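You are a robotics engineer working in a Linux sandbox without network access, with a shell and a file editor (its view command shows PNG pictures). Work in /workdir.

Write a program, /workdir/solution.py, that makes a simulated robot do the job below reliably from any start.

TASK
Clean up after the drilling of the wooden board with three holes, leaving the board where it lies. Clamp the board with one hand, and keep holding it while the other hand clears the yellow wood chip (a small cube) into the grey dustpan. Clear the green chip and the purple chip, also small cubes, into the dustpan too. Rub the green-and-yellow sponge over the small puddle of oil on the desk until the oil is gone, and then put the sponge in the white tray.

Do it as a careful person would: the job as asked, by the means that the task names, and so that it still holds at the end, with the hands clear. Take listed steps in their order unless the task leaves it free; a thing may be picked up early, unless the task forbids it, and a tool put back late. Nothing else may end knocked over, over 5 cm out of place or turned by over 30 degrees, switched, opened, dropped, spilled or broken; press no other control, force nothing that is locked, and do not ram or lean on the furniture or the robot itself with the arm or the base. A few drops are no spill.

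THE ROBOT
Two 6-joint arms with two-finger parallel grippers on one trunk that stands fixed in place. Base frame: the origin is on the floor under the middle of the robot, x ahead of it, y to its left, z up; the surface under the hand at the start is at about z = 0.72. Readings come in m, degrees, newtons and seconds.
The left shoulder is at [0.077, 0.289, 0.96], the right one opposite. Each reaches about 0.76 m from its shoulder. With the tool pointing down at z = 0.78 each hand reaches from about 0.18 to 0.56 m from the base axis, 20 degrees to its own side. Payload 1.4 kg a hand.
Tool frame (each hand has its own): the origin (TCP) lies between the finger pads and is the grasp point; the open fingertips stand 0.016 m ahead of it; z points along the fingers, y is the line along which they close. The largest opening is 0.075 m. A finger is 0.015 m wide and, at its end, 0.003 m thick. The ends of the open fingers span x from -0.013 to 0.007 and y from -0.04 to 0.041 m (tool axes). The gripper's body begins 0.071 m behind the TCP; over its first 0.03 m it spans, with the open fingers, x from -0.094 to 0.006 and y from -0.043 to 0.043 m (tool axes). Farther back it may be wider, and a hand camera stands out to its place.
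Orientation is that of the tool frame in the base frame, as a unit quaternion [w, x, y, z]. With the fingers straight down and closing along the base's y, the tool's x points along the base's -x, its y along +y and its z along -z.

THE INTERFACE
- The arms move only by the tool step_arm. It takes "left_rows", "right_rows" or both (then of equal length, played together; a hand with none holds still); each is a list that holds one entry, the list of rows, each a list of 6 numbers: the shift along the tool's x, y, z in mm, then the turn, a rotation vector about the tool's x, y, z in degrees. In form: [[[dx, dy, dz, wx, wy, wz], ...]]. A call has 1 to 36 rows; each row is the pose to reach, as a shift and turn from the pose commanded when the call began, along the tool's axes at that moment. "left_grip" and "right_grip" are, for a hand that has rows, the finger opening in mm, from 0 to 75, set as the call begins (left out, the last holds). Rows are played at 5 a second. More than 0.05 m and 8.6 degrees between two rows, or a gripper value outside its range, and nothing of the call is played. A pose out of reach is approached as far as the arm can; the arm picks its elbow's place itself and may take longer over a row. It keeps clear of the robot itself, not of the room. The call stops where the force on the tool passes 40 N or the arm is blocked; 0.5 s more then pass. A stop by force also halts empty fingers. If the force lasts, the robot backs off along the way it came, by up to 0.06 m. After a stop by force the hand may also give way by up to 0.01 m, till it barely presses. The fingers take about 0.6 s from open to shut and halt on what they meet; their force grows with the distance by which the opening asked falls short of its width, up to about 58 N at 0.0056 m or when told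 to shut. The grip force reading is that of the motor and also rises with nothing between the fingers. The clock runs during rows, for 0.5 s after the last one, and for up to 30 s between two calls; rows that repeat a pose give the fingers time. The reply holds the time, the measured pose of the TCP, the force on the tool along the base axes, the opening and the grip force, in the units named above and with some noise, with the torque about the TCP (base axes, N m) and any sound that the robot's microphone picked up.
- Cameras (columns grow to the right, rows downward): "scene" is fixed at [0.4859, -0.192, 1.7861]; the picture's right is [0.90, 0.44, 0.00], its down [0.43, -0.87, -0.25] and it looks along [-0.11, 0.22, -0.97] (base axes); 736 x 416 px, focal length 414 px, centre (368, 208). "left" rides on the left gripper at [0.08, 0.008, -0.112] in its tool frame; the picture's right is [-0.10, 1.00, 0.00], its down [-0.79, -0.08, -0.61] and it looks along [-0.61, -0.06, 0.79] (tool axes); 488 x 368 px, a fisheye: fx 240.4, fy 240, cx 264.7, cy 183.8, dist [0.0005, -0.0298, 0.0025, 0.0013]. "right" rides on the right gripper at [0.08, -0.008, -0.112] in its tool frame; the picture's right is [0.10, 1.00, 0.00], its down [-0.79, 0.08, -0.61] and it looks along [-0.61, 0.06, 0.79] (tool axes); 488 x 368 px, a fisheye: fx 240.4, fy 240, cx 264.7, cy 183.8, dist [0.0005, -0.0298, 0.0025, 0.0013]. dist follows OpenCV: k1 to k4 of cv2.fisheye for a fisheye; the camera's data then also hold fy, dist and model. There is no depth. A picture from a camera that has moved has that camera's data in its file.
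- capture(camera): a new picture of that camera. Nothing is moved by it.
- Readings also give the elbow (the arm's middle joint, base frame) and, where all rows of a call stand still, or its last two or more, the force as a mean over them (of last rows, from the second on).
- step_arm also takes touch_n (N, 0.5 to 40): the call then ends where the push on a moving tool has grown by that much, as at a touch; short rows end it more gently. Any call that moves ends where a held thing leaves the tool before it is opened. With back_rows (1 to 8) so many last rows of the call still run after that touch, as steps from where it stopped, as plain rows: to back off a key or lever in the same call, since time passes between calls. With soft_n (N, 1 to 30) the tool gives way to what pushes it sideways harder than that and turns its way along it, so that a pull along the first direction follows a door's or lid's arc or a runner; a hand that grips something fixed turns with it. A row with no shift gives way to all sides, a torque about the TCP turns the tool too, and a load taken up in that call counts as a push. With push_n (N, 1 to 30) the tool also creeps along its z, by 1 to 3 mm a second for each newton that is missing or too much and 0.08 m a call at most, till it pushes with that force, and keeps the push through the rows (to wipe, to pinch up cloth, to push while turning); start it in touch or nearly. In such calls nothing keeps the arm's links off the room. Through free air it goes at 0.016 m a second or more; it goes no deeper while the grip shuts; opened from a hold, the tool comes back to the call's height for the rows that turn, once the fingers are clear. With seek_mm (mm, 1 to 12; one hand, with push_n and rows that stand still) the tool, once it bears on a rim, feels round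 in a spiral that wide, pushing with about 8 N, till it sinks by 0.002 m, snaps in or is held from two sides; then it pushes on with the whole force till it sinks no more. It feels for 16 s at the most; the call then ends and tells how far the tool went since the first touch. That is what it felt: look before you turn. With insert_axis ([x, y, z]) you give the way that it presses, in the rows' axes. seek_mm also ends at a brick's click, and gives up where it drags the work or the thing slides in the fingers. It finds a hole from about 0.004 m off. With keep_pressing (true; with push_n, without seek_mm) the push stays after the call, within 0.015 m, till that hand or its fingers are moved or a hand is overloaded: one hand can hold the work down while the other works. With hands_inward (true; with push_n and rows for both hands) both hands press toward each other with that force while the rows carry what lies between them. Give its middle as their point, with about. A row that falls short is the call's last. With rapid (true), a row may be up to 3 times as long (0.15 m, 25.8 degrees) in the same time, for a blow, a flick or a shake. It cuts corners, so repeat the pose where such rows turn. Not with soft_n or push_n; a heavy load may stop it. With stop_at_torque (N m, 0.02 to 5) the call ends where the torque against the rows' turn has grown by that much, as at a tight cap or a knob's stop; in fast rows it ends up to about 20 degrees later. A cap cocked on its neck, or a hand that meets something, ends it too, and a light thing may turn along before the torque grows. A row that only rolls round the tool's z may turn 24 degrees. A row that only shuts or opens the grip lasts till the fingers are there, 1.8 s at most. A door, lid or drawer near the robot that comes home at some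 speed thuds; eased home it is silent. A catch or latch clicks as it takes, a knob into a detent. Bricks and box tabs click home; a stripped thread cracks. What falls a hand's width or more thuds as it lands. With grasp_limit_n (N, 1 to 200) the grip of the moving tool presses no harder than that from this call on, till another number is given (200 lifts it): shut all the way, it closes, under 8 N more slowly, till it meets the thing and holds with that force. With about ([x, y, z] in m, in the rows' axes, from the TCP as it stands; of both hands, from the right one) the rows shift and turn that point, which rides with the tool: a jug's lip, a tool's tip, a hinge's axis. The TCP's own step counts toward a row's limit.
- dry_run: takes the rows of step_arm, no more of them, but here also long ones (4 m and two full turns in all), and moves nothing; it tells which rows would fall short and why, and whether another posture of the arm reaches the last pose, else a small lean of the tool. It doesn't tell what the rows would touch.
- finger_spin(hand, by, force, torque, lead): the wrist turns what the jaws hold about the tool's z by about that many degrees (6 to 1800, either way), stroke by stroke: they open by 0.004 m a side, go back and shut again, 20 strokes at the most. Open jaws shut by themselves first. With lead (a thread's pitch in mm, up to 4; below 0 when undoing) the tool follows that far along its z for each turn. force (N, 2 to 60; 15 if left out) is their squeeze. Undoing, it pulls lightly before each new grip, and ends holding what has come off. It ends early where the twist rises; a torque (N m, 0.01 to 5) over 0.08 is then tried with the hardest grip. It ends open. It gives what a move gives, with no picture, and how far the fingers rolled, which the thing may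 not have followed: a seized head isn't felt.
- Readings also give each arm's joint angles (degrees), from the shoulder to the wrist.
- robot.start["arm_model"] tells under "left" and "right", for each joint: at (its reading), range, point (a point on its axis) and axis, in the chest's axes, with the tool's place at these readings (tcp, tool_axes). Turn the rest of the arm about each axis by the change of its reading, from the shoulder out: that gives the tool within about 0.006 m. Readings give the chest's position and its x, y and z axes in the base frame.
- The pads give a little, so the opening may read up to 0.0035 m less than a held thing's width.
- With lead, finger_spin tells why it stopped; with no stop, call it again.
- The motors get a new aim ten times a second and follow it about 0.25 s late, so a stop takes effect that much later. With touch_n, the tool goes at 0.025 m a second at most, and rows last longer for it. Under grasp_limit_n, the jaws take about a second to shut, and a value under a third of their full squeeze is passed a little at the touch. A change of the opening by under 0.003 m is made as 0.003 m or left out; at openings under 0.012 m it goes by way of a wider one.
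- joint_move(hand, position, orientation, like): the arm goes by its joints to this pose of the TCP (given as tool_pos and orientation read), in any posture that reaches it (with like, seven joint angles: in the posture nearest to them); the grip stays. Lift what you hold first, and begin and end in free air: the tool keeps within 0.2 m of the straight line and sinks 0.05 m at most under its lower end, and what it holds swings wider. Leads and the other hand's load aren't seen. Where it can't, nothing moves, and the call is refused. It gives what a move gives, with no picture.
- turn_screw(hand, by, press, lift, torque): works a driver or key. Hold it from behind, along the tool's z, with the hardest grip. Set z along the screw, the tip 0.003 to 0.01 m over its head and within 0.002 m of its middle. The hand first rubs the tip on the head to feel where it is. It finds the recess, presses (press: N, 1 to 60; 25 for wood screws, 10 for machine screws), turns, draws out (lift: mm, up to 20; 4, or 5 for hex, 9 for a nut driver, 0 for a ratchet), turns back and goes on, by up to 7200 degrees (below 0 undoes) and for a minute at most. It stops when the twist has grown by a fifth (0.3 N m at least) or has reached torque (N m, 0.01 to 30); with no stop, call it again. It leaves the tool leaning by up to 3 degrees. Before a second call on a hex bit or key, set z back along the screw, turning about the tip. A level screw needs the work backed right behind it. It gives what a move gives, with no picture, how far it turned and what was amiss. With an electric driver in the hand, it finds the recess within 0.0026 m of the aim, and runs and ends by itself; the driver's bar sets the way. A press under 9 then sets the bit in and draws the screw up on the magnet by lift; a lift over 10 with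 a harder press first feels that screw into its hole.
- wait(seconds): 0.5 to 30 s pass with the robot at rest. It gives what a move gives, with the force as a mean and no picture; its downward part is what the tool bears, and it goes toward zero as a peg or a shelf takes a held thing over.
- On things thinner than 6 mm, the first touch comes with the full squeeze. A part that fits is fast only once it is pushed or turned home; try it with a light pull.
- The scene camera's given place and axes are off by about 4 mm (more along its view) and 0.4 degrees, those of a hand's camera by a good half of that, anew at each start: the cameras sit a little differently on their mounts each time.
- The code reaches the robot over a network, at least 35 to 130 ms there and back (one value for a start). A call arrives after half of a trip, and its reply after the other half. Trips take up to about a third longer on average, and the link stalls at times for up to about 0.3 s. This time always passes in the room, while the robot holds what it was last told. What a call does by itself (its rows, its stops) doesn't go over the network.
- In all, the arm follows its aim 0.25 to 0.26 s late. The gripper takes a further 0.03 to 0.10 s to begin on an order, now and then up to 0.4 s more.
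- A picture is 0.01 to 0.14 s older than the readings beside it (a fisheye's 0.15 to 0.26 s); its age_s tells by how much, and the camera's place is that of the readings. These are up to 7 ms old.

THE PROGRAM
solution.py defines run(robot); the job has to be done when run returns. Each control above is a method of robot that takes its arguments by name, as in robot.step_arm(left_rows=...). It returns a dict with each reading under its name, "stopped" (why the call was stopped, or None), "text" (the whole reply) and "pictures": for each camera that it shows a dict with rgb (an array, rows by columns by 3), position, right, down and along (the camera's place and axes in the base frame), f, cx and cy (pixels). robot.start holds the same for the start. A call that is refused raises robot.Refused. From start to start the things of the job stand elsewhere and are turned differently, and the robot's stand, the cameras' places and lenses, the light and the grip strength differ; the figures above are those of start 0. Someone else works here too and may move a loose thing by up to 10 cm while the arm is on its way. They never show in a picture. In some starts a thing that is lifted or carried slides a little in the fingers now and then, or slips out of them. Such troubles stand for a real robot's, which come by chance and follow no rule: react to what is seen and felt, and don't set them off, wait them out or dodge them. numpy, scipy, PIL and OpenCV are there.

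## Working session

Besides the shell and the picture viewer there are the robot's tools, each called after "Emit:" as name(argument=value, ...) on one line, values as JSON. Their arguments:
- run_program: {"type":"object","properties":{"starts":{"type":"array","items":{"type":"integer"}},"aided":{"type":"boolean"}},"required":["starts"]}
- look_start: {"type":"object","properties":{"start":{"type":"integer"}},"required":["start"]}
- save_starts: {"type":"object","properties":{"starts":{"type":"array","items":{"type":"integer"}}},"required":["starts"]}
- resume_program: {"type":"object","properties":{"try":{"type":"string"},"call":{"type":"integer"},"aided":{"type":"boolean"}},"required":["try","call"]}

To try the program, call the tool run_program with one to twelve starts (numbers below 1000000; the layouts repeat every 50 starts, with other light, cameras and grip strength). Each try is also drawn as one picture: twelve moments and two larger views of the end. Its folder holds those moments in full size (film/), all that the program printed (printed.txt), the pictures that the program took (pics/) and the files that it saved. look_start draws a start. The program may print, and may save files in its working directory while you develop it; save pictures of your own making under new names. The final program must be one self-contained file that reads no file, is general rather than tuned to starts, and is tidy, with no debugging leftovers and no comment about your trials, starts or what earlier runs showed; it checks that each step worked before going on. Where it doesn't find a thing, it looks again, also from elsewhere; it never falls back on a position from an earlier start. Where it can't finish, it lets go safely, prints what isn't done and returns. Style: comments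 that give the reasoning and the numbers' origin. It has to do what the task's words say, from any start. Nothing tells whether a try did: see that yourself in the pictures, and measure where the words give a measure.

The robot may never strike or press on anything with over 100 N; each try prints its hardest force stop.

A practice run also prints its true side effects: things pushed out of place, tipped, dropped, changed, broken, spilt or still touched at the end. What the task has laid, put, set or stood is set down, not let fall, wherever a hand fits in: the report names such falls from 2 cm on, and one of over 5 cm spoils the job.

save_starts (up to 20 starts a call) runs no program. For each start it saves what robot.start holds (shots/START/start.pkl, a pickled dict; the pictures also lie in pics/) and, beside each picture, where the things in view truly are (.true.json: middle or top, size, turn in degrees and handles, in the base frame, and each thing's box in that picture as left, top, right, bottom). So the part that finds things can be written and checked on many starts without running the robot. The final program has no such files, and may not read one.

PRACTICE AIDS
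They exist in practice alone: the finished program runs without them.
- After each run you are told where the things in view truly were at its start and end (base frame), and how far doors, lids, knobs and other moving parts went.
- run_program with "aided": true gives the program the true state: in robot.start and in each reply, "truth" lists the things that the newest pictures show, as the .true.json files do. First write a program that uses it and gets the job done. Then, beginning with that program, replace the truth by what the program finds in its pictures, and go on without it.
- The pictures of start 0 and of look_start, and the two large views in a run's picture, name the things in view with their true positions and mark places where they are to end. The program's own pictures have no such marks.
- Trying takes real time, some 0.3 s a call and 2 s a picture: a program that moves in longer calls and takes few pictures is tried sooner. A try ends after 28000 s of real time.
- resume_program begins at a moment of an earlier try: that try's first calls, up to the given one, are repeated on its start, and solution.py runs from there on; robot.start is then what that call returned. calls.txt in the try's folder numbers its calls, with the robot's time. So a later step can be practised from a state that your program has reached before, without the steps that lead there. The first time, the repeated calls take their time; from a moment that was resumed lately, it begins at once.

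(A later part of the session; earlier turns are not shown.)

```bash
cd /workdir; cat src/c_vis.py
```

```text
# ---------------------------------------------------------------- the things' shapes
# All in the thing's own frame (origin under its middle), measured in the cameras' pictures.

CHIPS = ("yellow", "green", "purple")
CHIP = 0.03                                   # edge of a chip
BOARD = (0.064, 0.2, 0.026)
SPONGE = (0.09, 0.06, 0.032)
PAN_FLOOR, TRAY_FLOOR = 0.005, 0.004
SQUARE_HOLE, ROUND_HOLE, OBLONG_HOLE = -0.07, -0.014, 0.054    # along the board; all 0.034 wide


def corners(x, y, z0, z1):
    return grid((-x / 2, x / 2), (-y / 2, y / 2), (z0, z1)).T


def rounded(x, y, r, z):
    a = np.radians([0, 45, 90])
    quarter = np.c_[x / 2 - r + r * np.cos(a), y / 2 - r + r * np.sin(a), [z] * 3]
    return np.vstack([quarter * [i, j, 1] for i in (1, -1) for j in (1, -1)])


def ring(points):
    return np.stack([points, np.roll(points, -1, 0)], 1)


def board_rims():
    """The rims of the holes, and for each piece of rim the middle of its hole. The square one comes last."""
    a = np.radians(np.arange(0, 360, 30))
    square = np.array([[-1, -1, 0], [1, -1, 0], [1, 1, 0], [-1, 1, 0]])
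    circle = 0.0174 * np.c_[np.cos(a), np.sin(a), 0 * a]
    middles = np.array([[0, y, BOARD[2]] for y in [OBLONG_HOLE] * 4 + [ROUND_HOLE] * 12 + [SQUARE_HOLE] * 4])
    return np.vstack([ring(square * [0.017, 0.032, 0]), ring(circle), ring(square * 0.017)]) + middles[:, None], middles


RIMS = board_rims()
HULL = {name: corners(CHIP, CHIP, 0, CHIP) for name in CHIPS}
HULL["board"] = corners(BOARD[0], BOARD[1], 0, BOARD[2])
HULL["sponge"] = np.vstack([rounded(0.092, 0.062, 0.007, z) for z in (0.026, 0.032)])   # its green layer
HULL["foam"] = np.vstack([rounded(0.09, 0.06, 0.007, z) for z in (0.006, 0.032)])       # its yellow layer, if it lies upside down
HULL["tray"] = rounded(0.169, 0.119, 0.015, 0.032)               # its rim; the walls mirror the wood
HULL["pan"] = np.array([[x, y, z] for y in (-0.121, 0.121)       # the lip is at +x, the handle at -x
                        for x, z in ((-0.082, 0), (-0.08, 0.051), (0, 0.043), (0.132, 0.002))])
# The point that a thing's patch of colour is centred on, and that patch's area from above.
PATCH = {name: ((0, 0, CHIP / 2), 0.0011) for name in CHIPS}
PATCH.update(board=((0, OBLONG_HOLE, BOARD[2]), 0.0021), sponge=((0, 0, 0.03), 0.0057), foam=((0, 0, 0.025), 0.0065),
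             tray=((0, 0, 0.02), 0.018), pan=((0, 0, 0.01), 0.038))
SYMMETRY = dict({name: 90 for name in CHIPS}, board=360, pan=360, sponge=180, foam=180, tray=180)
# The mix of red, green and blue that is higher inside a thing's outline than on the desk.
CONTRAST = dict(yellow=(0.2, 0.85, -1), green=(-1, 0, 0), purple=(0, -1, 0), sponge=(-1, 0, 0), foam=(0, 1, -1),
                tray=(-0.7, 0, 0.7), pan=(-1, 0, 0.2), board=(0, -1, 0))
ALIKE = dict(yellow=["sponge"], green=["sponge"], sponge=["green"], foam=["yellow"])
PUDDLE_AREA, PUDDLE_RADIUS = 0.0016, 0.045    # what a puddle measures; 7 mm more than it reaches
WORK_AREA = np.array([[0.12, -0.5], [0.92, 0.5]])              # about what the two arms reach
WINDOW = np.ones((5, 5), np.uint8)            # the pixels over which a sharp edge is blurred


def outline(name, place, eye, covered=True):
    """A thing's edges as seen from eye, in its own frame, and for each a point on its inner side."""
    if name == "board":                       # wood on wood: only the holes stand out, unless a chip covers one
        return [part[:-4] if covered else part for part in RIMS]
    V = HULL[name]
    d = V - apply(inv(placed(place)), eye)
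    z = d.mean(0) / np.linalg.norm(d.mean(0))
    across = np.linalg.svd(z[None])[2][1:]
    flat = d @ across.T / np.maximum(d @ z, 1e-3)[:, None]
    order = cv2.convexHull(flat.astype(np.float32), returnPoints=False)[:, 0]
    return ring(V[order]), np.tile(V.mean(0), (len(order), 1))


def surface(things, name, xy):
    """Height of what the named thing rests on at xy."""
    for base, low, high, top in (("board", (-0.032, -0.1), (0.032, 0.1), BOARD[2]),
                                 ("pan", (-0.08, -0.12), (0.1, 0.12), PAN_FLOOR),
                                 ("tray", (-0.073, -0.048), (0.073, 0.048), TRAY_FLOOR)):
        if name not in ("board", "pan", "tray") and base in things:
            p = apply(inv(placed(things[base])), [xy[0], xy[1], 0])[:2]
            if within(p, (low, high)):
                return DESK + top
    return DESK


# ---------------------------------------------------------------- seeing

def sample(image, uv):
    uv = np.asarray(uv, np.float32)
    flat = uv.reshape(len(uv), -1, 2)
    out = cv2.remap(image, flat, None, cv2.INTER_LINEAR, borderMode=cv2.BORDER_REPLICATE)
    return out.reshape(uv.shape[:-1] + image.shape[2:])


def contours(mask, least):
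    """The outlines of those patches that are at least so many pixels thick."""
    mask = cv2.morphologyEx(mask.astype(np.uint8), cv2.MORPH_OPEN, np.ones((least, least), np.uint8))
    return cv2.findContours(mask, cv2.RETR_EXTERNAL, cv2.CHAIN_APPROX_NONE)[0]


def within(points, bounds):
    return np.all(points > bounds[0]) and np.all(points < bounds[1])


def camera_pose(picture):
    u, _, vt = np.linalg.svd(np.stack([picture["right"], picture["down"], picture["along"]], 1))
    return pose(picture["position"], u @ vt)


class View:
    """One picture. Colours are taken relative to the desk's, which undoes light and colour cast."""

    def __init__(self, picture, arms=(), error=0.0, mount=None, opening=0.0, desk=None):
        self.rgb = np.asarray(picture["rgb"])
        self.T = shifted(camera_pose(picture), error)
        self.f = np.array([picture["f"], picture.get("fy", picture["f"])], float)
        self.c = np.array([picture["cx"], picture["cy"]], float)
        self.k = np.array(picture["dist"], float) if picture.get("model") == "fisheye" else None
        self.tool = None if mount is None else self.T @ inv(mount)
        self.doubt = 10 if mount is None else 54                 # px; a hand is off by up to 6 degrees and 25 mm
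        self.covered = True                   # whether the yellow chip may lie on the board's square hole
        image = cv2.GaussianBlur(self.rgb.astype(np.float32), (0, 0), 0.8) + 2
        self.open = np.zeros(image.shape[:2], np.float32)        # 1 where the desk can be seen
        self.open[3:-3, 3:-3] = 1
        for *middle, radius in arms:
            ahead = apply(inv(self.T), middle)[2]
            if ahead > 2 * radius:
                cv2.circle(self.open, self.project(middle).round().astype(int), int(self.f[0] * (radius + 0.006) / ahead), 0, -1)
        if mount is not None:
            self.open[self.own_hand(mount, opening) > 0] = 0
            v, u = np.indices(self.open.shape)
            self.open[np.hypot(u - self.c[0], v - self.c[1]) > 1.04 * self.f[0]] = 0      # beyond the lens's circle
        if desk is None:                      # a camera's first picture shows more wood on the desk than anything else
            uv = self.project(grid(np.arange(0.3, 0.9, 0.02), np.arange(-0.3, 0.4, 0.02), [DESK]).T)
            colours = sample(image, uv)[sample(self.open, uv) == 1]
            desk = np.median(colours[colours[:, 1] > 0.6 * np.percentile(colours[:, 1], 75)], 0)
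        r, g, b = np.moveaxis(image / desk, -1, 0)
        wood = (self.open > 0) & (g > 0.5) & (r > 0.8 * b) & (r < 1.75 * b) & (r > 0.78 * g) & (r < 1.26 * g)
        self.desk = np.median(image[wood], 0) if wood.any() else desk
        self.image = image / self.desk
        logs = np.log(self.image + 0.02)
        self.light = logs[..., 1]
        self.red, self.blue = logs[..., 0] - self.light, logs[..., 2] - self.light
        self.tint = self.blue + 1.2 * self.red                   # low on oil, but not in shade, which also reddens
        self.pale = self.blue > 0.2 + 0.35 * np.clip(self.light, 0, 0.35)     # more so than the desk's sheen

    def correct(self, tilt):
        """Takes over the hand's true tilt as a look from nearby has shown it."""
        true = pose(self.tool[:3, 3], tilt @ self.tool[:3, :3])
        self.T, self.tool, self.doubt = true @ inv(self.tool) @ self.T, true, 24

    def project(self, points, T=None):
        T = self.T if T is None else T
        X = (np.asarray(points, float) - T[:3, 3]) @ T[:3, :3]
        if self.k is None:
            return X[..., :2] / X[..., 2:] * self.f + self.c
        r = np.maximum(np.hypot(X[..., 0], X[..., 1]), 1e-9)
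        angle = np.minimum(np.arctan2(r, X[..., 2]), 1.8)        # the lens model folds back farther out
        return X[..., :2] * (angle * self.stretch(angle) / r)[..., None] * self.f + self.c

    def stretch(self, angle):
        return np.polyval(np.r_[self.k[::-1], 1], angle ** 2)

    def on_plane(self, uv, z):
        """Where the rays of these pixels meet the level z (far off, for rays that don't)."""
        m = (np.asarray(uv, float) - self.c) / self.f
        ahead = np.ones_like(m[..., :1])
        if self.k is not None:
            angle = bent = np.maximum(np.linalg.norm(m, axis=-1, keepdims=True), 1e-9)
            for _ in range(8):
                angle = bent / self.stretch(angle)
            m, ahead = m * np.sin(angle) / bent, np.cos(angle)
        d = np.concatenate([m, ahead], -1) @ self.T[:3, :3].T
        return self.T[:3, 3] + d * (z - self.T[2, 3]) / np.minimum(d[..., 2:], -1e-3)

    def own_hand(self, mount, opening):
        """The pixels that the camera's own gripper covers."""
        finger = np.array([[0.008, 0, 0.017], [-0.012, 0, 0.017], [0.008, 0.004, 0.017], [0.008, 0.025, -0.055],
                           [0.008, 0.025, -0.066], [0.008, 0, -0.066], [-0.094, 0, -0.06]]) + [0, opening / 2, 0]
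        body = grid((0.009, -0.094), (-0.055, 0.055), (-0.062, -0.2)).T
        mask = np.zeros(self.rgb.shape[:2], np.uint8)
        for V in (finger, finger * [1, -1, 1], body):
            dense = np.linspace(V[:, None], V[None], 5).reshape(-1, 3)
            cv2.fillConvexPoly(mask, cv2.convexHull(self.project(dense, mount).round().astype(np.int32)), 1)
        return cv2.dilate(mask, np.ones((9, 9), np.uint8))

    def colour(self, name):
        """The pixels that have the thing's colour. The limits lie about halfway to the desk's."""
        light, red, blue = self.light, self.red, self.blue
        if name == "purple":
            return (red > 0.45) & (blue > 0.6) & (light + red > -1.7)
        if name in ("green", "sponge"):
            return (red < -0.5) & (light > -1.9)
        if name == "yellow":                  # in the shade, lit by the desk, wood is nearly as yellow
            return (blue < -0.8 + np.clip(1.75 * light, -0.7, 0)) & (np.abs(red - 0.1) < 0.22) & (light > -1.3)
        if name == "foam":
            return (self.tint < -0.3 + 0.6 * np.minimum(light, 0)) & (np.abs(red) < 0.25) & (light > -1.3)
        if name == "board":                   # a hole: wood, darker than all within a hole's width
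            width = int(0.05 * self.f[0] / (self.T[2, 3] - DESK)) | 1
            around = cv2.morphologyEx(light, cv2.MORPH_CLOSE, cv2.getStructuringElement(cv2.MORPH_ELLIPSE, (width, width)))
            return (light < around - 0.2) & (blue < 0.15) & (red > 0)
        return self.pale & (red < 0) & (light > -0.9)            # the pan's and the tray's grey

    def patches(self, name):
        """Middles of the patches of colour that are about the thing's size."""
        anchor, area = PATCH[name]
        found = []
        for contour in contours(self.colour(name) * self.open, 3):
            points = self.on_plane(contour[:, 0], DESK + anchor[2])
            m = cv2.moments((points[:, :2] * 1000).astype(np.float32))
            if 0.2 < m["m00"] * 1e-6 / area < (4 if name in CHIPS else 2):
                xy = np.array([m["m10"], m["m01"]]) / m["m00"] / 1000
                if within(xy, WORK_AREA):
                    found.append(self.project([xy[0], xy[1], DESK + anchor[2]]))
        return found

    def edge_samples(self, name, place, T=None):
        """Points along the outline: in the thing's frame, in the picture, and their outward normals."""
        T = self.T if T is None else T
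        at = placed(place)
        edges, inner = outline(name, place, T[:3, 3], self.covered)
        ends = self.project(apply(at, edges), T)
        counts = np.clip(np.linalg.norm(ends[:, 1] - ends[:, 0], axis=1) / 3, 1, 12).astype(int)
        k = np.repeat(np.arange(len(edges)), counts)
        along = edges[k, 1] - edges[k, 0]
        P = edges[k, 0] + np.concatenate([0.1 + 0.8 * (np.arange(n) + 0.5) / n for n in counts])[:, None] * along
        uv = self.project(apply(at, P), T)
        t = self.project(apply(at, P + 0.01 * along), T) - uv
        N = np.c_[t[:, 1], -t[:, 0]] / np.maximum(np.linalg.norm(t, axis=1, keepdims=True), 1e-9)
        inward = self.project(apply(at, P + 0.01 * (inner[k] - P)), T) - uv
        return P, uv, N * -np.sign((inward * N).sum(1))[:, None]

    def match(self, name, guesses, span):
        """Slides the outline of each guessed place by up to span pixels; gives the best score, place and shift."""
        if name == "board":
            inside = -np.clip(self.light, -1.2, 0.4) / 0.25
        elif name == "pan":                   # grey, or the black of its lip and shaded walls
            inside = self.pale | (self.light < -1.1)
        else:
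            inside = self.colour(name)
        blur = 1.0 if self.tool is None else 1.8                 # a hand's unknown tilt distorts the outline
        inside = cv2.GaussianBlur(inside.astype(np.float32), (0, 0), blur)
        steps = np.linspace(-span, span, 2 * int(np.ceil(span / 2)) + 1)
        shifts = grid(steps, steps).T[:, None]
        best = (-1.0, None, None)
        for place in guesses:
            at = placed(place)
            _, uv, N = self.edge_samples(name, place)
            seen = sample(self.open, uv + shifts)
            step = np.clip(sample(inside, uv - 2.5 * blur * N + shifts) - sample(inside, uv + 2.5 * blur * N + shifts), -0.3, 1)
            score = (step * seen).sum(1) / np.maximum(seen.sum(1), 0.4 * len(uv))
            if name == "pan":                 # its outline is nearly square: the black lip tells the front
                lip, floor = (sample(self.light, self.project(apply(at, grid([x], (-0.08, -0.04, 0, 0.04, 0.08), [0.004]).T)) + shifts)
                              for x in (0.11, 0.06))
                score = 0.7 * score + 0.3 * np.clip(floor - lip, 0, 1).mean(1)
            score -= 0.04 * np.linalg.norm(shifts[:, 0], axis=1) / span      # no sliding along a half-hidden outline
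            i = score.argmax()
            if score[i] > best[0]:
                best = (score[i], place, shifts[i, 0])
        return best

    def edges_near(self, name, place, T, reach):
        """For each point of the outline the sharpest step of colour within reach pixels across it."""
        P, uv, N = self.edge_samples(name, place, T)
        steps = np.arange(-reach - 1, reach + 1.01, 0.5)
        profile = sample(self.image, uv[:, None] + steps[:, None] * N[:, None]) @ np.array(CONTRAST[name])
        drop, at = profile[:, :-4] - profile[:, 4:], steps[2:-2]
        i = np.clip((drop * np.exp(-0.5 * (at / reach) ** 2)).argmax(1), 1, len(at) - 2)
        a, b, c = (drop[np.arange(len(drop)), i + j] for j in (-1, 0, 1))
        offset = at[i] + 0.5 * np.clip(0.5 * (a - c) / np.minimum(a - 2 * b + c, -1e-6), -1, 1)
        seen = sample(self.open, uv) > 0.99
        return P, uv + offset[:, None] * N, N, seen * np.clip((b - 0.03) / 0.07, 0, 1), seen

    def fit(self, name, place, shift):
        """Fits the thing's place to its edges. A hand's true height and tilt differ from the readings
        by some mm and degrees, so they are fitted too. Gives the share of the outline that fits,
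        the place, and the true pose of the camera."""
        pivot = (self.T if self.tool is None else self.tool)[:3, 3]
        spread = np.r_[0.05, 0.05, 0.5, (0.009, 0.045, 0.045) if self.tool is not None else (1e-6,) * 3]

        def unpack(x):
            R = Rotation.from_rotvec([x[4], x[5], 0]).as_matrix()
            camera = pose(pivot + R @ (self.T[:3, 3] - pivot) + x[3] * UP, R @ self.T[:3, :3])
            return place + [x[0], x[1], 0, x[2]], camera

        def miss(x):
            at, camera = unpack(x)
            return ((self.project(apply(placed(at), P), camera) - uv) * N).sum(1)

        def solve(x, weight, outlier):
            for _ in range(3):
                r = miss(x)
                J = np.stack([(miss(x + e) - r) / 1e-5 for e in np.eye(6) * 1e-5], 1)
                w = weight / (1 + (r / outlier) ** 2) ** 2 / 1.5 ** 2              # edges are good to 1.5 px
                x = x - np.linalg.solve(J.T @ (J * w[:, None]) + np.diag(spread ** -2.0), J.T @ (w * r) + x / spread ** 2)
            return x

        P, uv, N = self.edge_samples(name, place)
        uv = uv + shift
        x = solve(np.zeros(6), 0.1 * sample(self.open, uv) + 0.01, np.inf)         # first the outline as it was matched
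        for reach in (10, 8, 6, 4, 2.5, 2.5) if self.tool is not None else (3, 2.5, 2):
            P, uv, N, weight, seen = self.edges_near(name, *unpack(x), reach)
            x = solve(x, weight, 0.35 * reach)
        share = (weight * (np.abs(miss(x)) < 1.3)).sum() / max(seen.sum(), 0.4 * len(seen))
        return (share, *unpack(x))

    def find(self, name, things, expected=None, least=0.0):
        """Looks for a thing: all over the picture, or round the place where it is expected.
        Gives its place and the camera's true pose, or None. A find rates up to 2.5, a little more where expected,
        and has to rate least."""
        anchor = np.array(PATCH[name][0])
        self.covered = "yellow" not in things or things["yellow"][2] == DESK + BOARD[2]
        found = []

        def judge(score, place, shift, trust=0.0):
            if score > 0.45:
                share, place, camera = self.fit(name, place, shift)
                # A hand may see a thing beside what it is known to lie on.
                afloat = abs(place[2] - surface(things, name, place[:2])) > 0.01 and not (trust and self.tool is not None)
                # A corner of the sponge has the colours of two of the chips: neither may lie where the other is known to.
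                pairs = [(things[other], place) if name in CHIPS else (place, things[other])
                         for other in ALIKE.get(name, ()) if other in things]
                mixed_up = any(np.all(np.abs(apply(inv(placed(sponge)), chip[:3])) < (0.05, 0.035, 1)) for sponge, chip in pairs)
                astray = expected is not None and np.linalg.norm(place[:2] - expected[:2]) > 0.15    # it is moved by 0.1 m at most
                if share > 0.45 and not (afloat or mixed_up or astray):
                    in_view = sample(self.open, self.edge_samples(name, place, camera)[1]).mean()
                    found.append((score + share + 0.5 * in_view + trust, place, camera))

        if expected is not None:
            judge(*self.match(name, [expected + [0, 0, 0, a] for a in np.radians([-8, -4, 0, 4, 8])], self.doubt), trust=0.25)
        if not found or found[0][0] < 2.35:
            for uv in self.patches(name):
                z = surface(things, name, self.on_plane(uv, DESK + BOARD[2] + anchor[2]))
                if z != DESK + BOARD[2]:
                    z = surface(things, name, self.on_plane(uv, DESK + anchor[2]))
                middle = self.on_plane(uv, z + anchor[2])
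                yaws = np.radians(np.arange(0, SYMMETRY[name], 6))
                guesses = [np.r_[(middle - turn(2, yaw) @ anchor)[:2], z, yaw] for yaw in yaws]
                span = {"pan": 0.04, "tray": 0.025}.get(name, 0.012) * self.f[0] / np.linalg.norm(middle - self.T[:3, 3])
                judge(*self.match(name, guesses, span))
        rating, *best = max(found, key=lambda entry: entry[0], default=[-1])
        if name == "sponge" and not found:
            return self.find("foam", things, expected, least=1.9)
        return best if rating >= least else None

    def bare(self, things):
        """The pixels of the desk that neither an arm nor a known thing covers."""
        parts = contours((self.wood() & (self.light > -0.5)) * self.open, 7)      # the floor is brown too, but darker
        largest = max(map(cv2.contourArea, parts), default=0)
        mask = np.ones(self.open.shape, np.uint8)
        if largest:
            cv2.fillConvexPoly(mask, cv2.convexHull(np.vstack([c for c in parts if cv2.contourArea(c) > largest / 10])), 0)
        for name, place in things.items():
            for V in [HULL[name]] + [corners(sx, sy, 0, top) + [x, y, 0] for x, y, sx, sy, top in BOXES[name]]:
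                V = apply(placed(place), V + 0.007 * np.sign(V - V.mean(0)))
                cv2.fillConvexPoly(mask, cv2.convexHull(self.project(V).round().astype(np.int32)), 1)
        return (self.open > 0) & (mask == 0)

    def wood(self):
        return (np.abs(self.red - 0.08) < 0.25) & (self.blue > -0.8) & ~self.pale & (self.light > -1)

    def on_desk(self, contour):
        return self.on_plane(contour[:, 0], DESK)[:, :2].astype(np.float32)

    def oil(self, things):
        """The middle of the puddle, or None. Oil takes a third of the blue out of the wood's colour,
        and a glare may cover all of it but a thin rim. Shade and the light thrown by yellow things
        look much the same, but only oil has a sharp rim with dry wood round most of it."""
        bare = self.bare(things)
        size = 0.05 * self.f[0] / (self.T[2, 3] - DESK)
        desk = bare & (np.abs(self.red - 0.05) < 0.28) & (self.blue > -0.9) & (self.blue < 0.6) & (self.light > -1)
        wet = np.zeros_like(desk)
        for _ in range(2):                    # compared with the dry wood round about
            dry = (desk & ~wet).astype(np.float32)
            light, tint = (values - cv2.GaussianBlur(values * dry, (0, 0), size) / (cv2.GaussianBlur(dry, (0, 0), size) + 1e-6)
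                           for values in (self.light, self.tint))
            glare = bare & (light > 0.05) & (light + tint > 0.2) & (self.blue > 0.1)
            wet = glare | desk & (tint < -0.15) & (np.abs(light) < 0.3)
        dry = (desk & ~wet & (np.abs(light) < 0.25)).astype(np.float32)
        deepest = cv2.erode(self.tint, WINDOW)
        sharp = cv2.morphologyEx(self.tint + light * glare, cv2.MORPH_GRADIENT, WINDOW) > 0.15
        best = (0.5, None)                    # the share of the outline that is such a rim
        for contour in contours(cv2.morphologyEx(wet.astype(np.uint8), cv2.MORPH_CLOSE, WINDOW), 3):
            points = self.on_desk(contour)
            if PUDDLE_AREA / 2 < cv2.contourArea(points) < 3 * PUDDLE_AREA and within(points, WORK_AREA):
                (u, v), outward = contour[:, 0].T, contour[:, 0] - contour.mean(0)
                outside = contour[:, 0] + 5 * outward / np.linalg.norm(outward, axis=1, keepdims=True)
                rim = sharp[v, u] & (sample(dry, outside) == 1) & (sample(self.tint, outside) > deepest[v, u] + 0.08)
                if rim.mean() > best[0]:
                    best = (rim.mean(), (points[rim].min(0) + points[rim].max(0)) / 2)
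        return best[1]

    def stains(self, things, middle):
        """The points near middle where the tint changes sharply, as at the rim of what is left of a puddle.
        A fleck of 8 mm changes it by 0.23 in the scene picture; the wood's and the camera's grain by 0.09 at most."""
        change = cv2.morphologyEx(self.tint, cv2.MORPH_GRADIENT, WINDOW)
        v, u = np.nonzero((change > 0.13) & (cv2.erode(self.bare(things).astype(np.uint8), WINDOW) > 0))
        points = self.on_plane(np.c_[u, v], DESK)[:, :2]
        return points[np.linalg.norm(points - middle, axis=1) < PUDDLE_RADIUS]

    def hides(self, balls, middle):
        """Whether any of the balls is in the way of the view of a puddle."""
        depth = apply(inv(self.T), np.vstack([balls[:, :3], [*middle, DESK]]))[:, 2]
        off = np.linalg.norm(self.project(balls[:, :3]) - self.project([*middle, DESK]), axis=1) / self.f[0]
        return np.any(off < (balls[:, 3] + 0.015) / depth[:-1] + PUDDLE_RADIUS / depth[-1])

    def clutter(self, things):
        """Boxes round whatever else shows on the desk that is neither wood nor shade. Heights can't
        be seen from above, so a thing is taken to be as high as it is wide, up to 0.06 m."""
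        foreign = self.pale | (np.abs(self.red - 0.08) > 0.3) | (self.blue < -1.1) | (self.light < -1.5)
        known = np.array([place[:2] for place in things.values()]).reshape(-1, 2)
        boxes = []
        for contour in contours(self.bare(things) & foreign, 4):
            points = self.on_desk(contour)
            (x, y), size, yaw = cv2.minAreaRect(points)
            covers = np.abs((known - (x, y)) @ turn(2, np.radians(yaw))[:2, :2]) < np.array(size) / 2 + 0.02
            if any(within(p, WORK_AREA) for p in points) and not covers.all(1).any():
                boxes.append((x, y, np.radians(yaw), size[0] / 2, size[1] / 2, DESK + min(*size, 0.06)))
        return np.reshape(boxes, (-1, 6))
```

```bash
cd /workdir; cat src/d_plan.py; cat t87.py; cat dev.py
```

```text
# ---------------------------------------------------------------- keeping clear

# Each thing as upright boxes: middle x and y, size in x and y, height.
BOXES = {name: [(0, 0, CHIP, CHIP, CHIP)] for name in CHIPS}
BOXES["board"], BOXES["sponge"] = [(0, 0, *BOARD)], [(0, 0, *SPONGE)]
BOXES["tray"] = [box for s in (1, -1) for box in ((0.079 * s, 0, 0.011, 0.119, 0.032), (0, 0.056 * s, 0.169, 0.007, 0.032))]
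BOXES["pan"] = [(-0.081, 0, 0.008, 0.245, 0.055), (-0.145, 0, 0.13, 0.035, 0.064)] + [
    (x, y, length, 0.006, top) for y in (-0.121, 0.121)
    for x, length, top in ((-0.04, 0.085, 0.052), (0.033, 0.066, 0.043), (0.099, 0.066, 0.022))]
# In the base frame (x, y, yaw, half sizes, top): the desk; the robot's plate, with the 15 mm that the robot
# keeps off it; its pole, the arms' feet, and a fence on either side, short of the room's wall.
FIXED = [(0, 0, 0, 9, 9, DESK), (0, 0, 0, 0.165, 0.45, 0.9), (0, 0, 0, 0.06, 0.08, 2.0)] + [
    box for s in (1, -1) for box in ((0.06, 0.3 * s, 0, 0.04, 0.04, 1.0), (0, 1.68 * s, 0, 9, 1, 9))]
GUARD = 0.012        # the robot itself halts an arm this near to the other one
MARGIN = 0.025       # between two looks, a hand strays by up to 20 mm
# The room to keep over the desk's things on the way, and how steeply it is gained from a tighter end.
# A leaning hand's camera hangs low and may be tilted 12 mm lower still, so the wider one comes first.
WIDE, NARROW = (0.042, 0.6), (MARGIN, 0.1)


def boxes_of(things, leave_out=None):
    return [(*apply(placed(place), [x, y, 0])[:2], place[3], sx / 2, sy / 2, place[2] + height)
            for name, place in things.items() if name != leave_out for x, y, sx, sy, height in BOXES[name]]


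def distances(balls, boxes):
    """How far each ball is from the nearest box."""
    x, y, z = (balls[..., i, None].astype(np.float32) for i in range(3))
    bx, by, yaw, half_x, half_y, top = np.array(boxes, np.float32).T
    x, y, c, s = x - bx, y - by, np.cos(yaw), np.sin(yaw)
    out = (np.abs(c * x + s * y) - half_x, np.abs(c * y - s * x) - half_y, z - top)
    return np.sqrt(sum(np.maximum(d, 0) ** 2 for d in out).min(-1)) - balls[..., 3]


def between(arm, a, b, step=0.025, turn_step=6.0):
    """Joint angles on the straight way from a to b, without a, at about such steps of the tool."""
    T = frames(arm, np.linspace(a, b, 9))[3]
    length = np.linalg.norm(np.diff(T[:, :3, 3], axis=0), axis=1).max() * 8
    angle = np.degrees(np.linalg.norm(rotvec(np.swapaxes(T[:-1, :3, :3], 1, 2) @ T[1:, :3, :3]), axis=1)).max() * 8
    return np.linspace(a, b, int(max(length / step, angle / turn_step)) + 2)[1:]


def route(arm, start, goal, tool_balls, boxes, other, berth=NARROW):
    """Joint angles that lead from start to goal clear of the boxes and the other arm, or None."""
    rng = np.random.default_rng()
    margin, slope = np.transpose([berth, NARROW])

    def room(q):
        """To the desk with its things, and to the robot."""
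        balls = arm_balls(arm, q, tool_balls)
        desk = distances(balls[:, :-len(LINKS[0])], boxes[:1] + boxes[len(FIXED):]).min(1)
        robot = distances(moved_by(balls[:, :-len(LINKS[0])], -arm.error), FIXED[1:]).min(1)
        return np.c_[desk, np.minimum(robot, gaps(other[None], balls)[0] - GUARD)]

    ends = np.array([start, goal])
    end_poses, end_room, end_slack = frames(arm, ends)[3], room(ends), min(0, slack(ends).min())

    def clear(a, b):
        q = between(arm, a, b, 0.015, 5.0)
        away = np.linalg.norm(frames(arm, q)[3][:, None, :3, 3] - end_poses[:, :3, 3], axis=-1)
        wanted = np.minimum(margin, (end_room - 0.003 + slope * away[..., None]).min(1))
        return slack(b) >= end_slack and np.all(room(q) > wanted)

    def shortened(path):
        for _ in range(40 if len(path) > 2 else 0):
            i, j = np.sort(rng.choice(len(path) - 1, 2, replace=False))
            a, b = (path[k] + rng.random() * (path[k + 1] - path[k]) for k in (i, j))
            if clear(a, b):
                path = path[:i + 1] + [a, b] + path[j + 1:]
        return pruned(path)

    def pruned(path):
        if len(path) == 1:
            return path
        reached = next((j for j in range(len(path) - 1, 1, -1) if clear(path[0], path[j])), 1)
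        return path[:1] + pruned(path[reached:])

    # As low as will do, since what slips from the fingers then has less far to fall.
    for lift in (0, 0.02, 0.04, 0.07, 0.11, 0.16):
        path = [start, *joints(arm, shifted(end_poses, lift * UP)), goal]
        if all(clear(a, b) for a, b in zip(path, path[1:])):
            return pruned(path)

    # Otherwise two random trees grow towards each other (RRT-Connect), ever wider round the straight way.
    trees = [([start], [0]), ([goal], [0])]
    weights = np.array([3, 3, 2, 1.5, 1.2, 0.7])                 # about how far each joint moves the hand

    def grow(tree, target, steps):
        nodes, parents = tree
        i = int(np.linalg.norm((np.array(nodes) - target) * weights, axis=1).argmin())
        for _ in range(steps):
            far = np.linalg.norm((target - nodes[i]) * weights)
            q = nodes[i] + (target - nodes[i]) * min(1, 0.4 / max(far, 1e-9))
            if not clear(nodes[i], q):
                return False
            nodes.append(q)
            parents.append(i)
            i = len(nodes) - 1
            if far <= 0.4:
                return True
        return False

    def branch(tree):
        nodes, parents = tree
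        chain = [len(nodes) - 1]
        while chain[-1]:
            chain.append(parents[chain[-1]])
        return [nodes[i] for i in chain]

    for k in range(1200):
        near, far = trees[k % 2], trees[1 - k % 2]
        size = len(near[0])
        target = start + rng.random() * (goal - start) + rng.normal(size=6) * min(0.25 + k / 300, 1.0)
        grow(near, np.clip(target, *LIMIT), 2)
        if len(near[0]) > size and grow(far, near[0][-1], 30):
            return shortened(branch(trees[0])[::-1] + branch(trees[1])[1:])
    return None


# ---------------------------------------------------------------- choosing how to take and put
# Every way of doing a thing gets a cost that stands for its risk: 0 is easy, 1 is worth a detour.

# way leads from T up to the hover; the fingers come with the one opening and close to shut.
# With draw, the thing isn't lifted but only moved like that along the desk.
Stance = collections.namedtuple("Stance", "cost T way opening balls draw shut", defaults=[None] * 5 + [0.0])
ACROSS, BY_CORNER = 0.044, 0.026              # the openings at which the sponge is held with about 6 N
FACES, SKEWS = range(0, 360, 90), (-15, -8, 0, 8, 15)      # in degrees, from which to come at a chip
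HOVER = 0.05
EYE = np.array([0.08, 0, -0.112])             # the camera's place in the tool's frame


def short_of(value, wanted):
    return np.maximum(1 - value / wanted, 0) ** 2


def strain(q):
    """The cost of leaving the joints less than 12 degrees, or the arm less than 30 mm, for corrections."""
    return 2 * short_of(slack(q), 12) + 3 * short_of(spare(q), 0.03)


def stances(arm, T, cost, opening, boxes, ways, load=None, tip_boxes=None, most=500):
    """The tool poses T that the hand can take and back away from by one of the ways, cheapest first."""
    T, cost = np.concatenate([T] * len(ways)), np.concatenate([cost + 0.1 * i for i in range(len(ways))])
    way = np.concatenate([np.broadcast_to(way, (len(T) // len(ways), 3)) for way in ways])
    q = joints(arm, np.stack([T, shifted(T, way)], 1))
    cost = cost + strain(q).max(1)
    order = np.flatnonzero(slack(q).min(1) > 0)
    order = order[np.argsort(cost[order])]
    tool_balls = hand_balls(arm, opening)
    fingers = 2 * len(FINGER)
    found = []
    for chunk in np.array_split(order, len(order) // 200 + 1):
        if len(chunk) == 0 or len(found) >= most and sorted(s.cost for s in found)[most - 1] < cost[chunk[0]]:
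            break
        balls = arm_balls(arm, q[chunk], tool_balls)
        room = distances(balls[:, 0, :-len(LINKS[0])], boxes)
        if tip_boxes is not None:
            room[:, :fingers] = distances(balls[:, 0, :fingers], tip_boxes)
        # A hand steered by its camera is right to 5 mm at the fingertips and to 4 degrees.
        wanted = 0.005 + 0.07 * np.linalg.norm(balls[:, 0, :room.shape[1], :3] - T[chunk, None, :3, 3], axis=-1)
        sure = (room / wanted).min(1)
        high = distances(balls[:, 1, :-len(LINKS[0])], boxes).min(1)
        total = cost[chunk] + 3 * short_of(high, MARGIN)
        if load is None:
            eye = carried(shifted(T[chunk], way[chunk] / 2), np.r_[EYE, 0][None])
            sight = eye + (carried(T[chunk], np.array([[0, 0, 0.01, 0]])) - eye) * np.linspace(0.2, 0.8, 7)[:, None]
            total += 4 * short_of(distances(sight, (tip_boxes or boxes)[1:]).min(1), 0.018)      # something may hide the thing
        else:
            sure = np.minimum(sure, distances(carried(T[chunk], load), boxes[1:]).min(1) / 0.012)
        total += 5 * short_of(sure, 1.3)
        found += [Stance(total[k], T[i], way[i], opening, balls[k].reshape(-1, 4))
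                  for k, i in enumerate(chunk) if sure[k] > 0.15 and high[k] > 0.008]
    return sorted(found, key=lambda s: s.cost)[:most]


def crowding(gap):
    """The cost of two arms this near to each other; each is steered some mm off its plan."""
    return np.where(gap > GUARD + 0.005, 6 * short_of(gap - GUARD, 0.05), np.inf)


def sponge_grasps(arm, place, boxes):
    """Across its width, with the tips 11 mm over the desk for the wiping; off its middle only for room."""
    face, lean, x, y = grid((0, 180), range(0, 51, 5), (0, -0.012, 0.012, -0.024, 0.024), (0, -0.004, 0.004))
    R = tool_rot(np.degrees(place[3]) + face, lean)
    T = pose(apply(placed(place), np.c_[x, y, 0 * x + 0.019]) - R @ [-0.003, 0, 0.01], R)
    cost = ((lean - 20) / 40) ** 2 + np.abs(x) / 0.008 + np.abs(y) / 0.002
    return [s._replace(shut=ACROSS) for s in stances(arm, T, cost, 0.075, boxes, [HOVER * UP])]


def corner_grasps(arm, place, boxes):
    """For a sponge that lies crosswise far off. Lifted like that, or dragged by its top, it would roll over."""
    x, y, lean = grid((1, -1), (1, -1), range(20, 51, 5))
    R = tool_rot(np.degrees(place[3] + np.arctan2(-y, -x)), lean)
    T = pose(apply(placed(place), np.c_[0.028 * x, 0.013 * y, 0 * x + 0.007]) - R @ [0.006, 0, 0.016], R)    # 24 mm in
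    return [s._replace(shut=BY_CORNER) for s in stances(arm, T, ((lean - 35) / 30) ** 2, 0.075, boxes, [HOVER * UP])]


def at_chip(place, height, face, skew, lean, cant, short):
    """Tool poses with the fingertips 9 mm, less short, past a point at this height over the chip's foot."""
    R = tool_rot(np.degrees(place[3]) + face + skew, lean, cant)
    return pose(place[:3] + height * UP - R @ [-0.003, 0, 0.007] - R[:, :, 2] * short[:, None], R)


def up_or_back(T):
    return [HOVER * UP, -HOVER * 1.2 * T[:, :3, 2]]


def chip_grasps(arm, place, boxes, most):
    """Best square on and past its middle; askew, canted or short where nothing else goes, and it can't be drawn nearer.
    At 15 degrees askew the chip turns square, at 45 it is held by two edges; in between it may spring out."""
    leans, cants = range(-30, 66, 5), (-10, 0, 10)
    face, skew, lean, cant, short = np.hstack([grid(FACES, SKEWS, leans, cants, (0, 0.005, 0.01, 0.015)), grid(FACES, [45], leans, cants, (0, 0.005))])
    T = at_chip(place, CHIP / 2, face, skew, lean, cant, short)
    cost = np.minimum((skew / 15) ** 2, 3) + (cant / 10) ** 2 + ((lean - 20) / 50) ** 2 + (short / (0.006 if place[2] == DESK else 0.008)) ** 2
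    return stances(arm, T, cost, 0.06, boxes, up_or_back(T), most=most)


def edge_grasps(arm, place, boxes):
    """For a chip far off. A high grip and a wide cant lift the camera, so the hand can lie flatter and reaches 30 mm farther."""
    face, skew, lean, cant, short = grid(FACES, SKEWS, range(36, 73, 3), range(-30, 31, 10), (0, 0.005, 0.01, 0.015))
    T = at_chip(place, 0.02, face, skew, lean, cant, short)
    return stances(arm, T, (skew / 15) ** 2 + (cant / 20) ** 2 + (short / 0.012) ** 2, 0.06, boxes, up_or_back(T), most=100)


def firm_grasps(arm, name, place, boxes, most=500):
    return sponge_grasps(arm, place, boxes) if name == "sponge" else chip_grasps(arm, place, boxes, most)


def draws(arm, name, place, boxes):
    """Ways to draw a thing nearer along the desk, by a grip too slight to lift it; the sponge also more lengthwise.
    The cost of then taking it is included."""
    holds = (corner_grasps if name == "sponge" else edge_grasps)(arm, place, boxes)
    if not holds:
        return []
    towards = (arm.foot - place[:3]) * [1, 1, 0]
    angle, length, twist = grid(np.radians([0, -20, 20, -40, 40]), (0.08, 0.06, 0.04, 0.025), np.radians([0, -20, 20, -35, 35] if name == "sponge" else [0]))
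    shifts = turn(2, angle) @ towards * length[:, None] / np.linalg.norm(towards)
    moves = np.array([pose(place[:3] + share * shifts, turn(2, share * twist)) for share in (0.25, 0.5, 0.75, 1)]) @ pose(-place[:3], np.eye(3))
    then = [firm_grasps(arm, name, place + [*shift, by], boxes, 1) for shift, by in zip(shifts, twist)]
    effort = np.minimum([options[0].cost if options else 9 for options in then], 9 - 30 * length * np.cos(angle)) + length
    found = []
    for hold in holds:
        balls = np.vstack([carried(hold.T, hand_balls(arm, hold.opening)), load_balls(name, placed(place))])
        room = distances(carried(moves, balls), boxes[1:]).min((0, 2))
        q = joints(arm, moves[-1] @ hold.T)
        cost = np.where((room > 0.005) & (slack(q) > 0), effort + 2 * short_of(room, 0.03) + strain(q) * np.abs(twist), np.inf)
        found.append(hold._replace(cost=hold.cost + cost.min() + (5 if name == "sponge" else 1), draw=moves[-1, cost.argmin()]))
    return [stance for stance in found if stance.cost < np.inf]


def grasps(arm, name, place, boxes):
    """Ways to take a chip or the sponge. Where none is easy, it may be drawn nearer first; on the board, a chip has to be lifted by its edge."""
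    found = firm_grasps(arm, name, place, boxes)
    if found and found[0].cost < 2.5:
        return found
    if place[2] == DESK:
        return found + draws(arm, name, place, boxes)
    return found + [s._replace(cost=s.cost + 5) for s in edge_grasps(arm, place, boxes) if name in CHIPS]


def pinches():
    """Where the board can be pinched without being turned by it: the middle, the direction out of the hole (degrees
    in the board's frame), the width there, by how much the hand may be canted outward, and a cost. Canted outward
    at a long side, it would roll the board onto that edge. A finger is 24 mm wide at the board's top and wider
    above; only the long hole's length lets it sink deeper."""
    sides = ((1, 0), (-1, 180))
    found = [((0.0245 * s, y), out, 0.015, (-30, 0), 0.0) for s, out in sides for y in (0.045, 0.054, 0.063)]      # the long hole's sides
    found += [((0, 0.093), 90, 0.014, (-10, 30), 0.5), ((0, 0.0103), 90, 0.0234, (-10, 10), 1.5)]                  # its ends
    found += [((0.0223 * s, ROUND_HOLE), out, 0.0194, (0, 0), 1.0) for s, out in sides]                            # the round hole's sides
    found += [((0, y), 0, BOARD[0], (0, 0), 0.5) for y in (-0.085, -0.06, -0.03, 0, 0.03, 0.06, 0.085)]            # right across
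    return found


def low_view(R):
    """The cost of a camera so low that it sees the board's holes edge-on."""
    return 4 * short_of(R[:, 2] @ EYE + HOVER / 2, 0.08)


def clamps(arm, place, boxes, other_boxes):
    """Ways to pinch the board, with the fingertips 11 mm below its top. The hand has to be square to the wall,
    or it would turn the board; but on a thin wall it may be canted to make room, and the board stays flat."""
    found = []
    for middle, out, width, (least, most), cost in pinches():
        face, lean, cant = grid((-1, 1), range(0, 56, 5), range(least, most + 1, 10))
        R = tool_rot(np.degrees(place[3]) + out + 90 * face, lean, cant * face)
        tip = np.array([[0.006, 0, 0.016], [-0.008, 0, 0.016], [0.006, 0, 0.004], [-0.02, 0, 0.004]]) @ np.swapaxes(R, 1, 2)
        T = pose(apply(placed(place), [*middle, BOARD[2] - 0.011]) - np.c_[tip.mean(1)[:, :2], tip[..., 2].min(1)], R)
        opening = min(width + 0.021, 0.075)   # this puts the inner finger near the middle of its hole
        cost = cost + ((lean - 25) / 50) ** 2 + (cant / 20) ** 2 + low_view(R)
        for stance in stances(arm, T, cost, opening, boxes, [HOVER * UP], tip_boxes=other_boxes):
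            shut = width + 0.011 * abs(stance.T[2, 1])           # canted, one finger bears at its tip, the other 11 mm higher
            found.append(stance._replace(balls=arm_balls(arm, joints(arm, stance.T), hand_balls(arm, shut)), shut=shut))
    return sorted(found, key=lambda s: s.cost)


def presses(arm, place, boxes, other_boxes):
    """Ways to clamp the board to the desk with shut fingers, at points that have 8 mm or more
    of wood all round. The fingertips halt 5 mm over them."""
    points = np.array([(s * x, y, BOARD[2] + 0.005) for s in (1, -1) for x, y in ((0.0235, -0.0915), (0.0235, 0.0915), (0.019, 0.01))])
    index, heading, lean, roll = grid(range(len(points)), range(0, 360, 20), (20, 35, 50, 65), range(-90, 91, 45))
    R = tool_rot(heading, lean) @ turn(2, np.radians(roll))
    tips = grid((0.006, -0.008), (-0.003, 0.003), [0.016]).T @ np.swapaxes(R, 1, 2)
    T = pose(apply(placed(place), points[index.astype(int)]) - tips[np.arange(len(R)), tips[..., 2].argmin(1)], R)
    cost = ((lean - 20) / 50) ** 2 + (roll / 120) ** 2 + low_view(R)
    found = stances(arm, T, cost, 0.0, boxes, [HOVER * UP], tip_boxes=other_boxes)
    return [stance._replace(balls=stance.balls[:len(stance.balls) // 2]) for stance in found]     # without the hover's


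def hold_of(name, place, T):
    """A thing's pose in the tool's frame once the fingers, closing at T, have squared it to themselves."""
    hold = inv(T) @ placed(place)
    if name == "sponge":
        return shifted(hold, [0, -hold[1, 3], 0])
    up, middle = hold[:3, 2] * [1, 0, 1], apply(hold, [0, 0, CHIP / 2]) * [1, 0, 1]
    R = turn(1, np.arctan2(up[0], up[2]))
    return pose(middle - R[:, 2] * CHIP / 2, R)


def load_balls(name, hold):
    """A held thing as balls in the tool's frame."""
    if name == "sponge":
        balls = [[x, y, 0.016, 0.019] for x in (-0.03, 0, 0.03) for y in (-0.015, 0.015)]
    else:
        balls = [[0, 0, CHIP / 2, 0.022]]
    return carried(hold, np.array(balls))


def placings(arm, name, hold, spots, boxes):
    """Ways to set the held thing down. A spot is x, y, height, yaw, cost. The thing may be tipped
    about the line of closing: it then touches with an edge and settles by a few mm."""
    sponge = name == "sponge"
    index, tip = grid(range(len(spots)), (0, -8, 8, -15, 15) if sponge else (0, -10, 10, -20, 20, -30, 30))
    spots = spots[index.astype(int)]
    R = turn(2, spots[:, 3]) @ hold[:3, :3].T @ turn(1, np.radians(tip))
    body = apply(hold, corners(*SPONGE[:2], 0, SPONGE[2]) if sponge else HULL[name]) @ np.swapaxes(R, 1, 2)
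    T = pose(spots[:, :3] - np.c_[body.mean(1)[:, :2], body[..., 2].min(1)], R)
    steep = np.maximum(np.degrees(np.arccos(-R[:, 2, 2].clip(-1, 1))) - 30, 0)     # then the camera is too low to see well
    cost = spots[:, 4] + (tip / (12 if sponge else 25)) ** 2 + (steep / 20) ** 2
    # From 70 mm up the load clears the pan's walls.
    return stances(arm, T, cost, 0.075 if sponge else 0.05, boxes, [0.07 * UP], load_balls(name, hold), most=300)


YAWS = np.radians(range(0, 360, 15))


def pan_spots(place):
    """Well inside the pan, 35 mm or more from where its flat floor ends."""
    x, y, yaw = grid(np.linspace(-0.035, 0.035, 5), np.linspace(-0.066, 0.066, 7), YAWS)
    return np.c_[apply(placed(place), np.c_[x, y, 0 * x + PAN_FLOOR]), yaw, 0.4 * (x / 0.035) ** 2 + 0.2 * (y / 0.066) ** 2]


def tray_spots(place):
    x, yaw = grid((0, -0.01, 0.01), np.radians([0, 180, -8, 8, 172, 188]))
    return np.c_[apply(placed(place), np.c_[x, 0 * x, 0 * x + TRAY_FLOOR]), place[3] + yaw, np.abs(x) * 20 + np.abs(np.sin(yaw)) * 3]


def desk_spots(name, scene, things, puddle):
    """Places with bare, dry desk all round them: x, y and a cost for too little of it."""
    xy = grid(np.arange(0.3, 0.62, 0.03), np.arange(-0.3, 0.31, 0.03)).T
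    free = cv2.distanceTransform((scene.bare(things) & scene.wood()).astype(np.uint8), cv2.DIST_L2, 3)
    room = sample(free, scene.project(np.c_[xy, np.full(len(xy), DESK)])) * (scene.T[2, 3] - DESK) / scene.f[0]
    if puddle is not None:
        room = np.minimum(room, np.linalg.norm(xy - puddle, axis=1) - 0.03)
    room -= np.linalg.norm(HULL[name][:, :2], axis=1).max()
    return np.c_[xy, 4 * short_of(room, 0.035)][room > 0]


def strokes(heading, balls, boxes, aside=(0, 0)):
    """The shifts that rub a sponge over the desk: five times to and fro across the hand's heading, while it draws
    back by 50 mm. Pushed ahead, the leaning hand would jam like chalk on a slate. The soft wrist swallows about
    15 mm of each 42. They are cut short where the balls would come within 10 mm of something."""
    angle = np.arange(61) * np.pi / 6
    wanted = np.c_[np.linspace(0.025, -0.025, 61), 0.042 * np.sin(angle), 0 * angle] @ turn(2, heading).T + [*aside, 0]
    shares = np.linspace(1, 0, 11)
    fits = distances(moved_by(balls, (shares[:, None, None] * wanted)[:, :, None]), boxes[1:]).min(-1) > 0.01
    fits[-1] = True
    return wanted * shares[fits.argmax(0), None]


def wipe_spots(middle, boxes):
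    """The sponge on the oil, turned any way; cheaper where the strokes have more room."""
    spots = []
    for yaw in YAWS:
        balls = load_balls("sponge", placed([*middle, DESK, yaw]))
        there, anywhere = (np.linalg.norm(strokes(yaw, balls, b), axis=1).sum() for b in (boxes, FIXED))
        spots.append([*middle, DESK, yaw, 10 * (1 - there / anywhere)])
    return np.array(spots)


def alike(options, T):
    """Which of the stances lie within 15 mm and 12 degrees of T."""
    poses = np.array([option.T for option in options])
    cosine = ((poses[:, :3, :3] * T[:3, :3]).sum((1, 2)) - 1) / 2
    return (np.linalg.norm(poses[:, :3, 3] - T[:3, 3], axis=1) < 0.015) & (cosine > np.cos(np.radians(12)))


def bulk(options):
    return np.array([option.balls for option in options])


def hover_of(stance):
    return shifted(stance.T, stance.way)
for f in ('a_base','b_arm','c_vis','d_plan'): exec(open(f'src/{f}.py').read())
exec(open('dev.py').read())
def offs(pic,mount,opening):
    v=View(pic,mount=mount,opening=opening)
    out=[]
    for s in (-1,1):
        P=np.c_[np.full(12,0.006),np.full(12,s*opening/2),np.linspace(-0.03,0.008,12)]
        uv=v.project(P,mount);st=np.arange(-16,16.01,.25)
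        prof=sample(v.image[...,1].copy(),uv[:,None]+np.c_[st,0*st])
        d=((prof[:,:-8]-prof[:,8:])*s)
        out.append(st[4:-4][d.argmax(1)]);out[-1]=(st[4:-4][d.sum(0).argmax()],d.mean(0).max())
    return out,v
rows=[];ims=[]
for n in range(50):
    S=pickle.load(open(f'shots/{n}/start.pkl','rb'))
    r=[]
    for h in ('left','right'):
        pic=S['pictures'][h];m=inv(read_pose(S,h))@camera_pose(pic)
        o,v=offs(pic,m,S[h+'_opening']);r+=[o[0][0],o[1][0],min(o[0][1],o[1][1])]
        if n<2:
            im=v.rgb.copy()
            for s in (-1,1):
                for u in v.project(np.c_[np.full(12,0.006),np.full(12,s*.0375),np.linspace(-0.04,0.016,12)],m): im[int(round(u[1])),int(round(u[0]))]=(255,0,0)
            ims.append(cv2.resize(im[120:280,170:370],None,fx=2,fy=2))
    rows.append(r)
rows=np.array(rows);print(rows[:8]);print('mean',rows.mean(0),'sd',rows.std(0),'min contrast',rows[:,[2,5]].min(0))
mid=np.c_[rows[:,:2].mean(1),rows[:,3:5].mean(1)];print('mid',mid.mean(0),mid.std(0),np.abs(mid).max(0),'width',np.diff(rows[:,:2]).std(),np.diff(rows[:,3:5]).std())
pic=loadpic('runs/050_start823/pics/000_right.png')
for k in ('000','102','119'):
    pic=loadpic(f'runs/050_start823/pics/{k}_right.png')
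    print(k,offs(pic,m,0.075)[0])
mont(ims,'v/a.png',4,1)
import pickle,glob,json,time
from tab import truth
from mont import mont
np.set_printoptions(precision=3,suppress=True,linewidth=170)
def true_things(n):
    T=truth(n%50);o={}
    for k,t in (('yellow','yellow block'),('green','green block'),('purple','purple block'),('board','fitting board')):
        o[k]=np.array(T[t]['centre'][:2]+[T[t]['foot_top_z'][0],np.radians(T[t]['yaw'])])
    for k,t in (('tray','tray_top'),('pan','dustpan_top')): o[k]=np.array(T[t]['top'][:2]+[DESK,np.radians(T[t]['yaw'])])
    c=np.array(T['sponge']['corners'])[:,:2];e=max((c[1]-c[0]+c[2]-c[3],c[2]-c[1]+c[3]-c[0]),key=np.linalg.norm)
    o['sponge']=np.array(T['sponge']['centre'][:2]+[DESK,np.arctan2(e[1],e[0])])
    return o
def draw(view,T,things,s=1):
    im=cv2.resize(view.rgb,None,fx=s,fy=s,interpolation=cv2.INTER_CUBIC)
    for n,p in things.items():
        E,_=outline(n,p,T[:3,3])
        for a,b in E:
            P=a+np.linspace(0,1,max(2,int(np.linalg.norm(b-a)/0.005)))[:,None]*(b-a)
            for u in view.project(apply(placed(p),P),T): cv2.circle(im,tuple(int(round(v)) for v in (u+0.5)*s-0.5),0 if s<2 else 1,(255,0,0),-1)
    return im
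def loadpic(f):
    from PIL import Image
    p=json.load(open(f[:-4]+'.json')); p={k:(np.array(v) if isinstance(v,list) else v) for k,v in p.items()}; p['rgb']=np.array(Image.open(f).convert('RGB')); return p
def read_pose(r,hand):
    w,x,y,z=r[hand+'_orientation']; return pose(r[hand+'_tool_pos'],Rotation.from_quat([x,y,z,w]).as_matrix())
```

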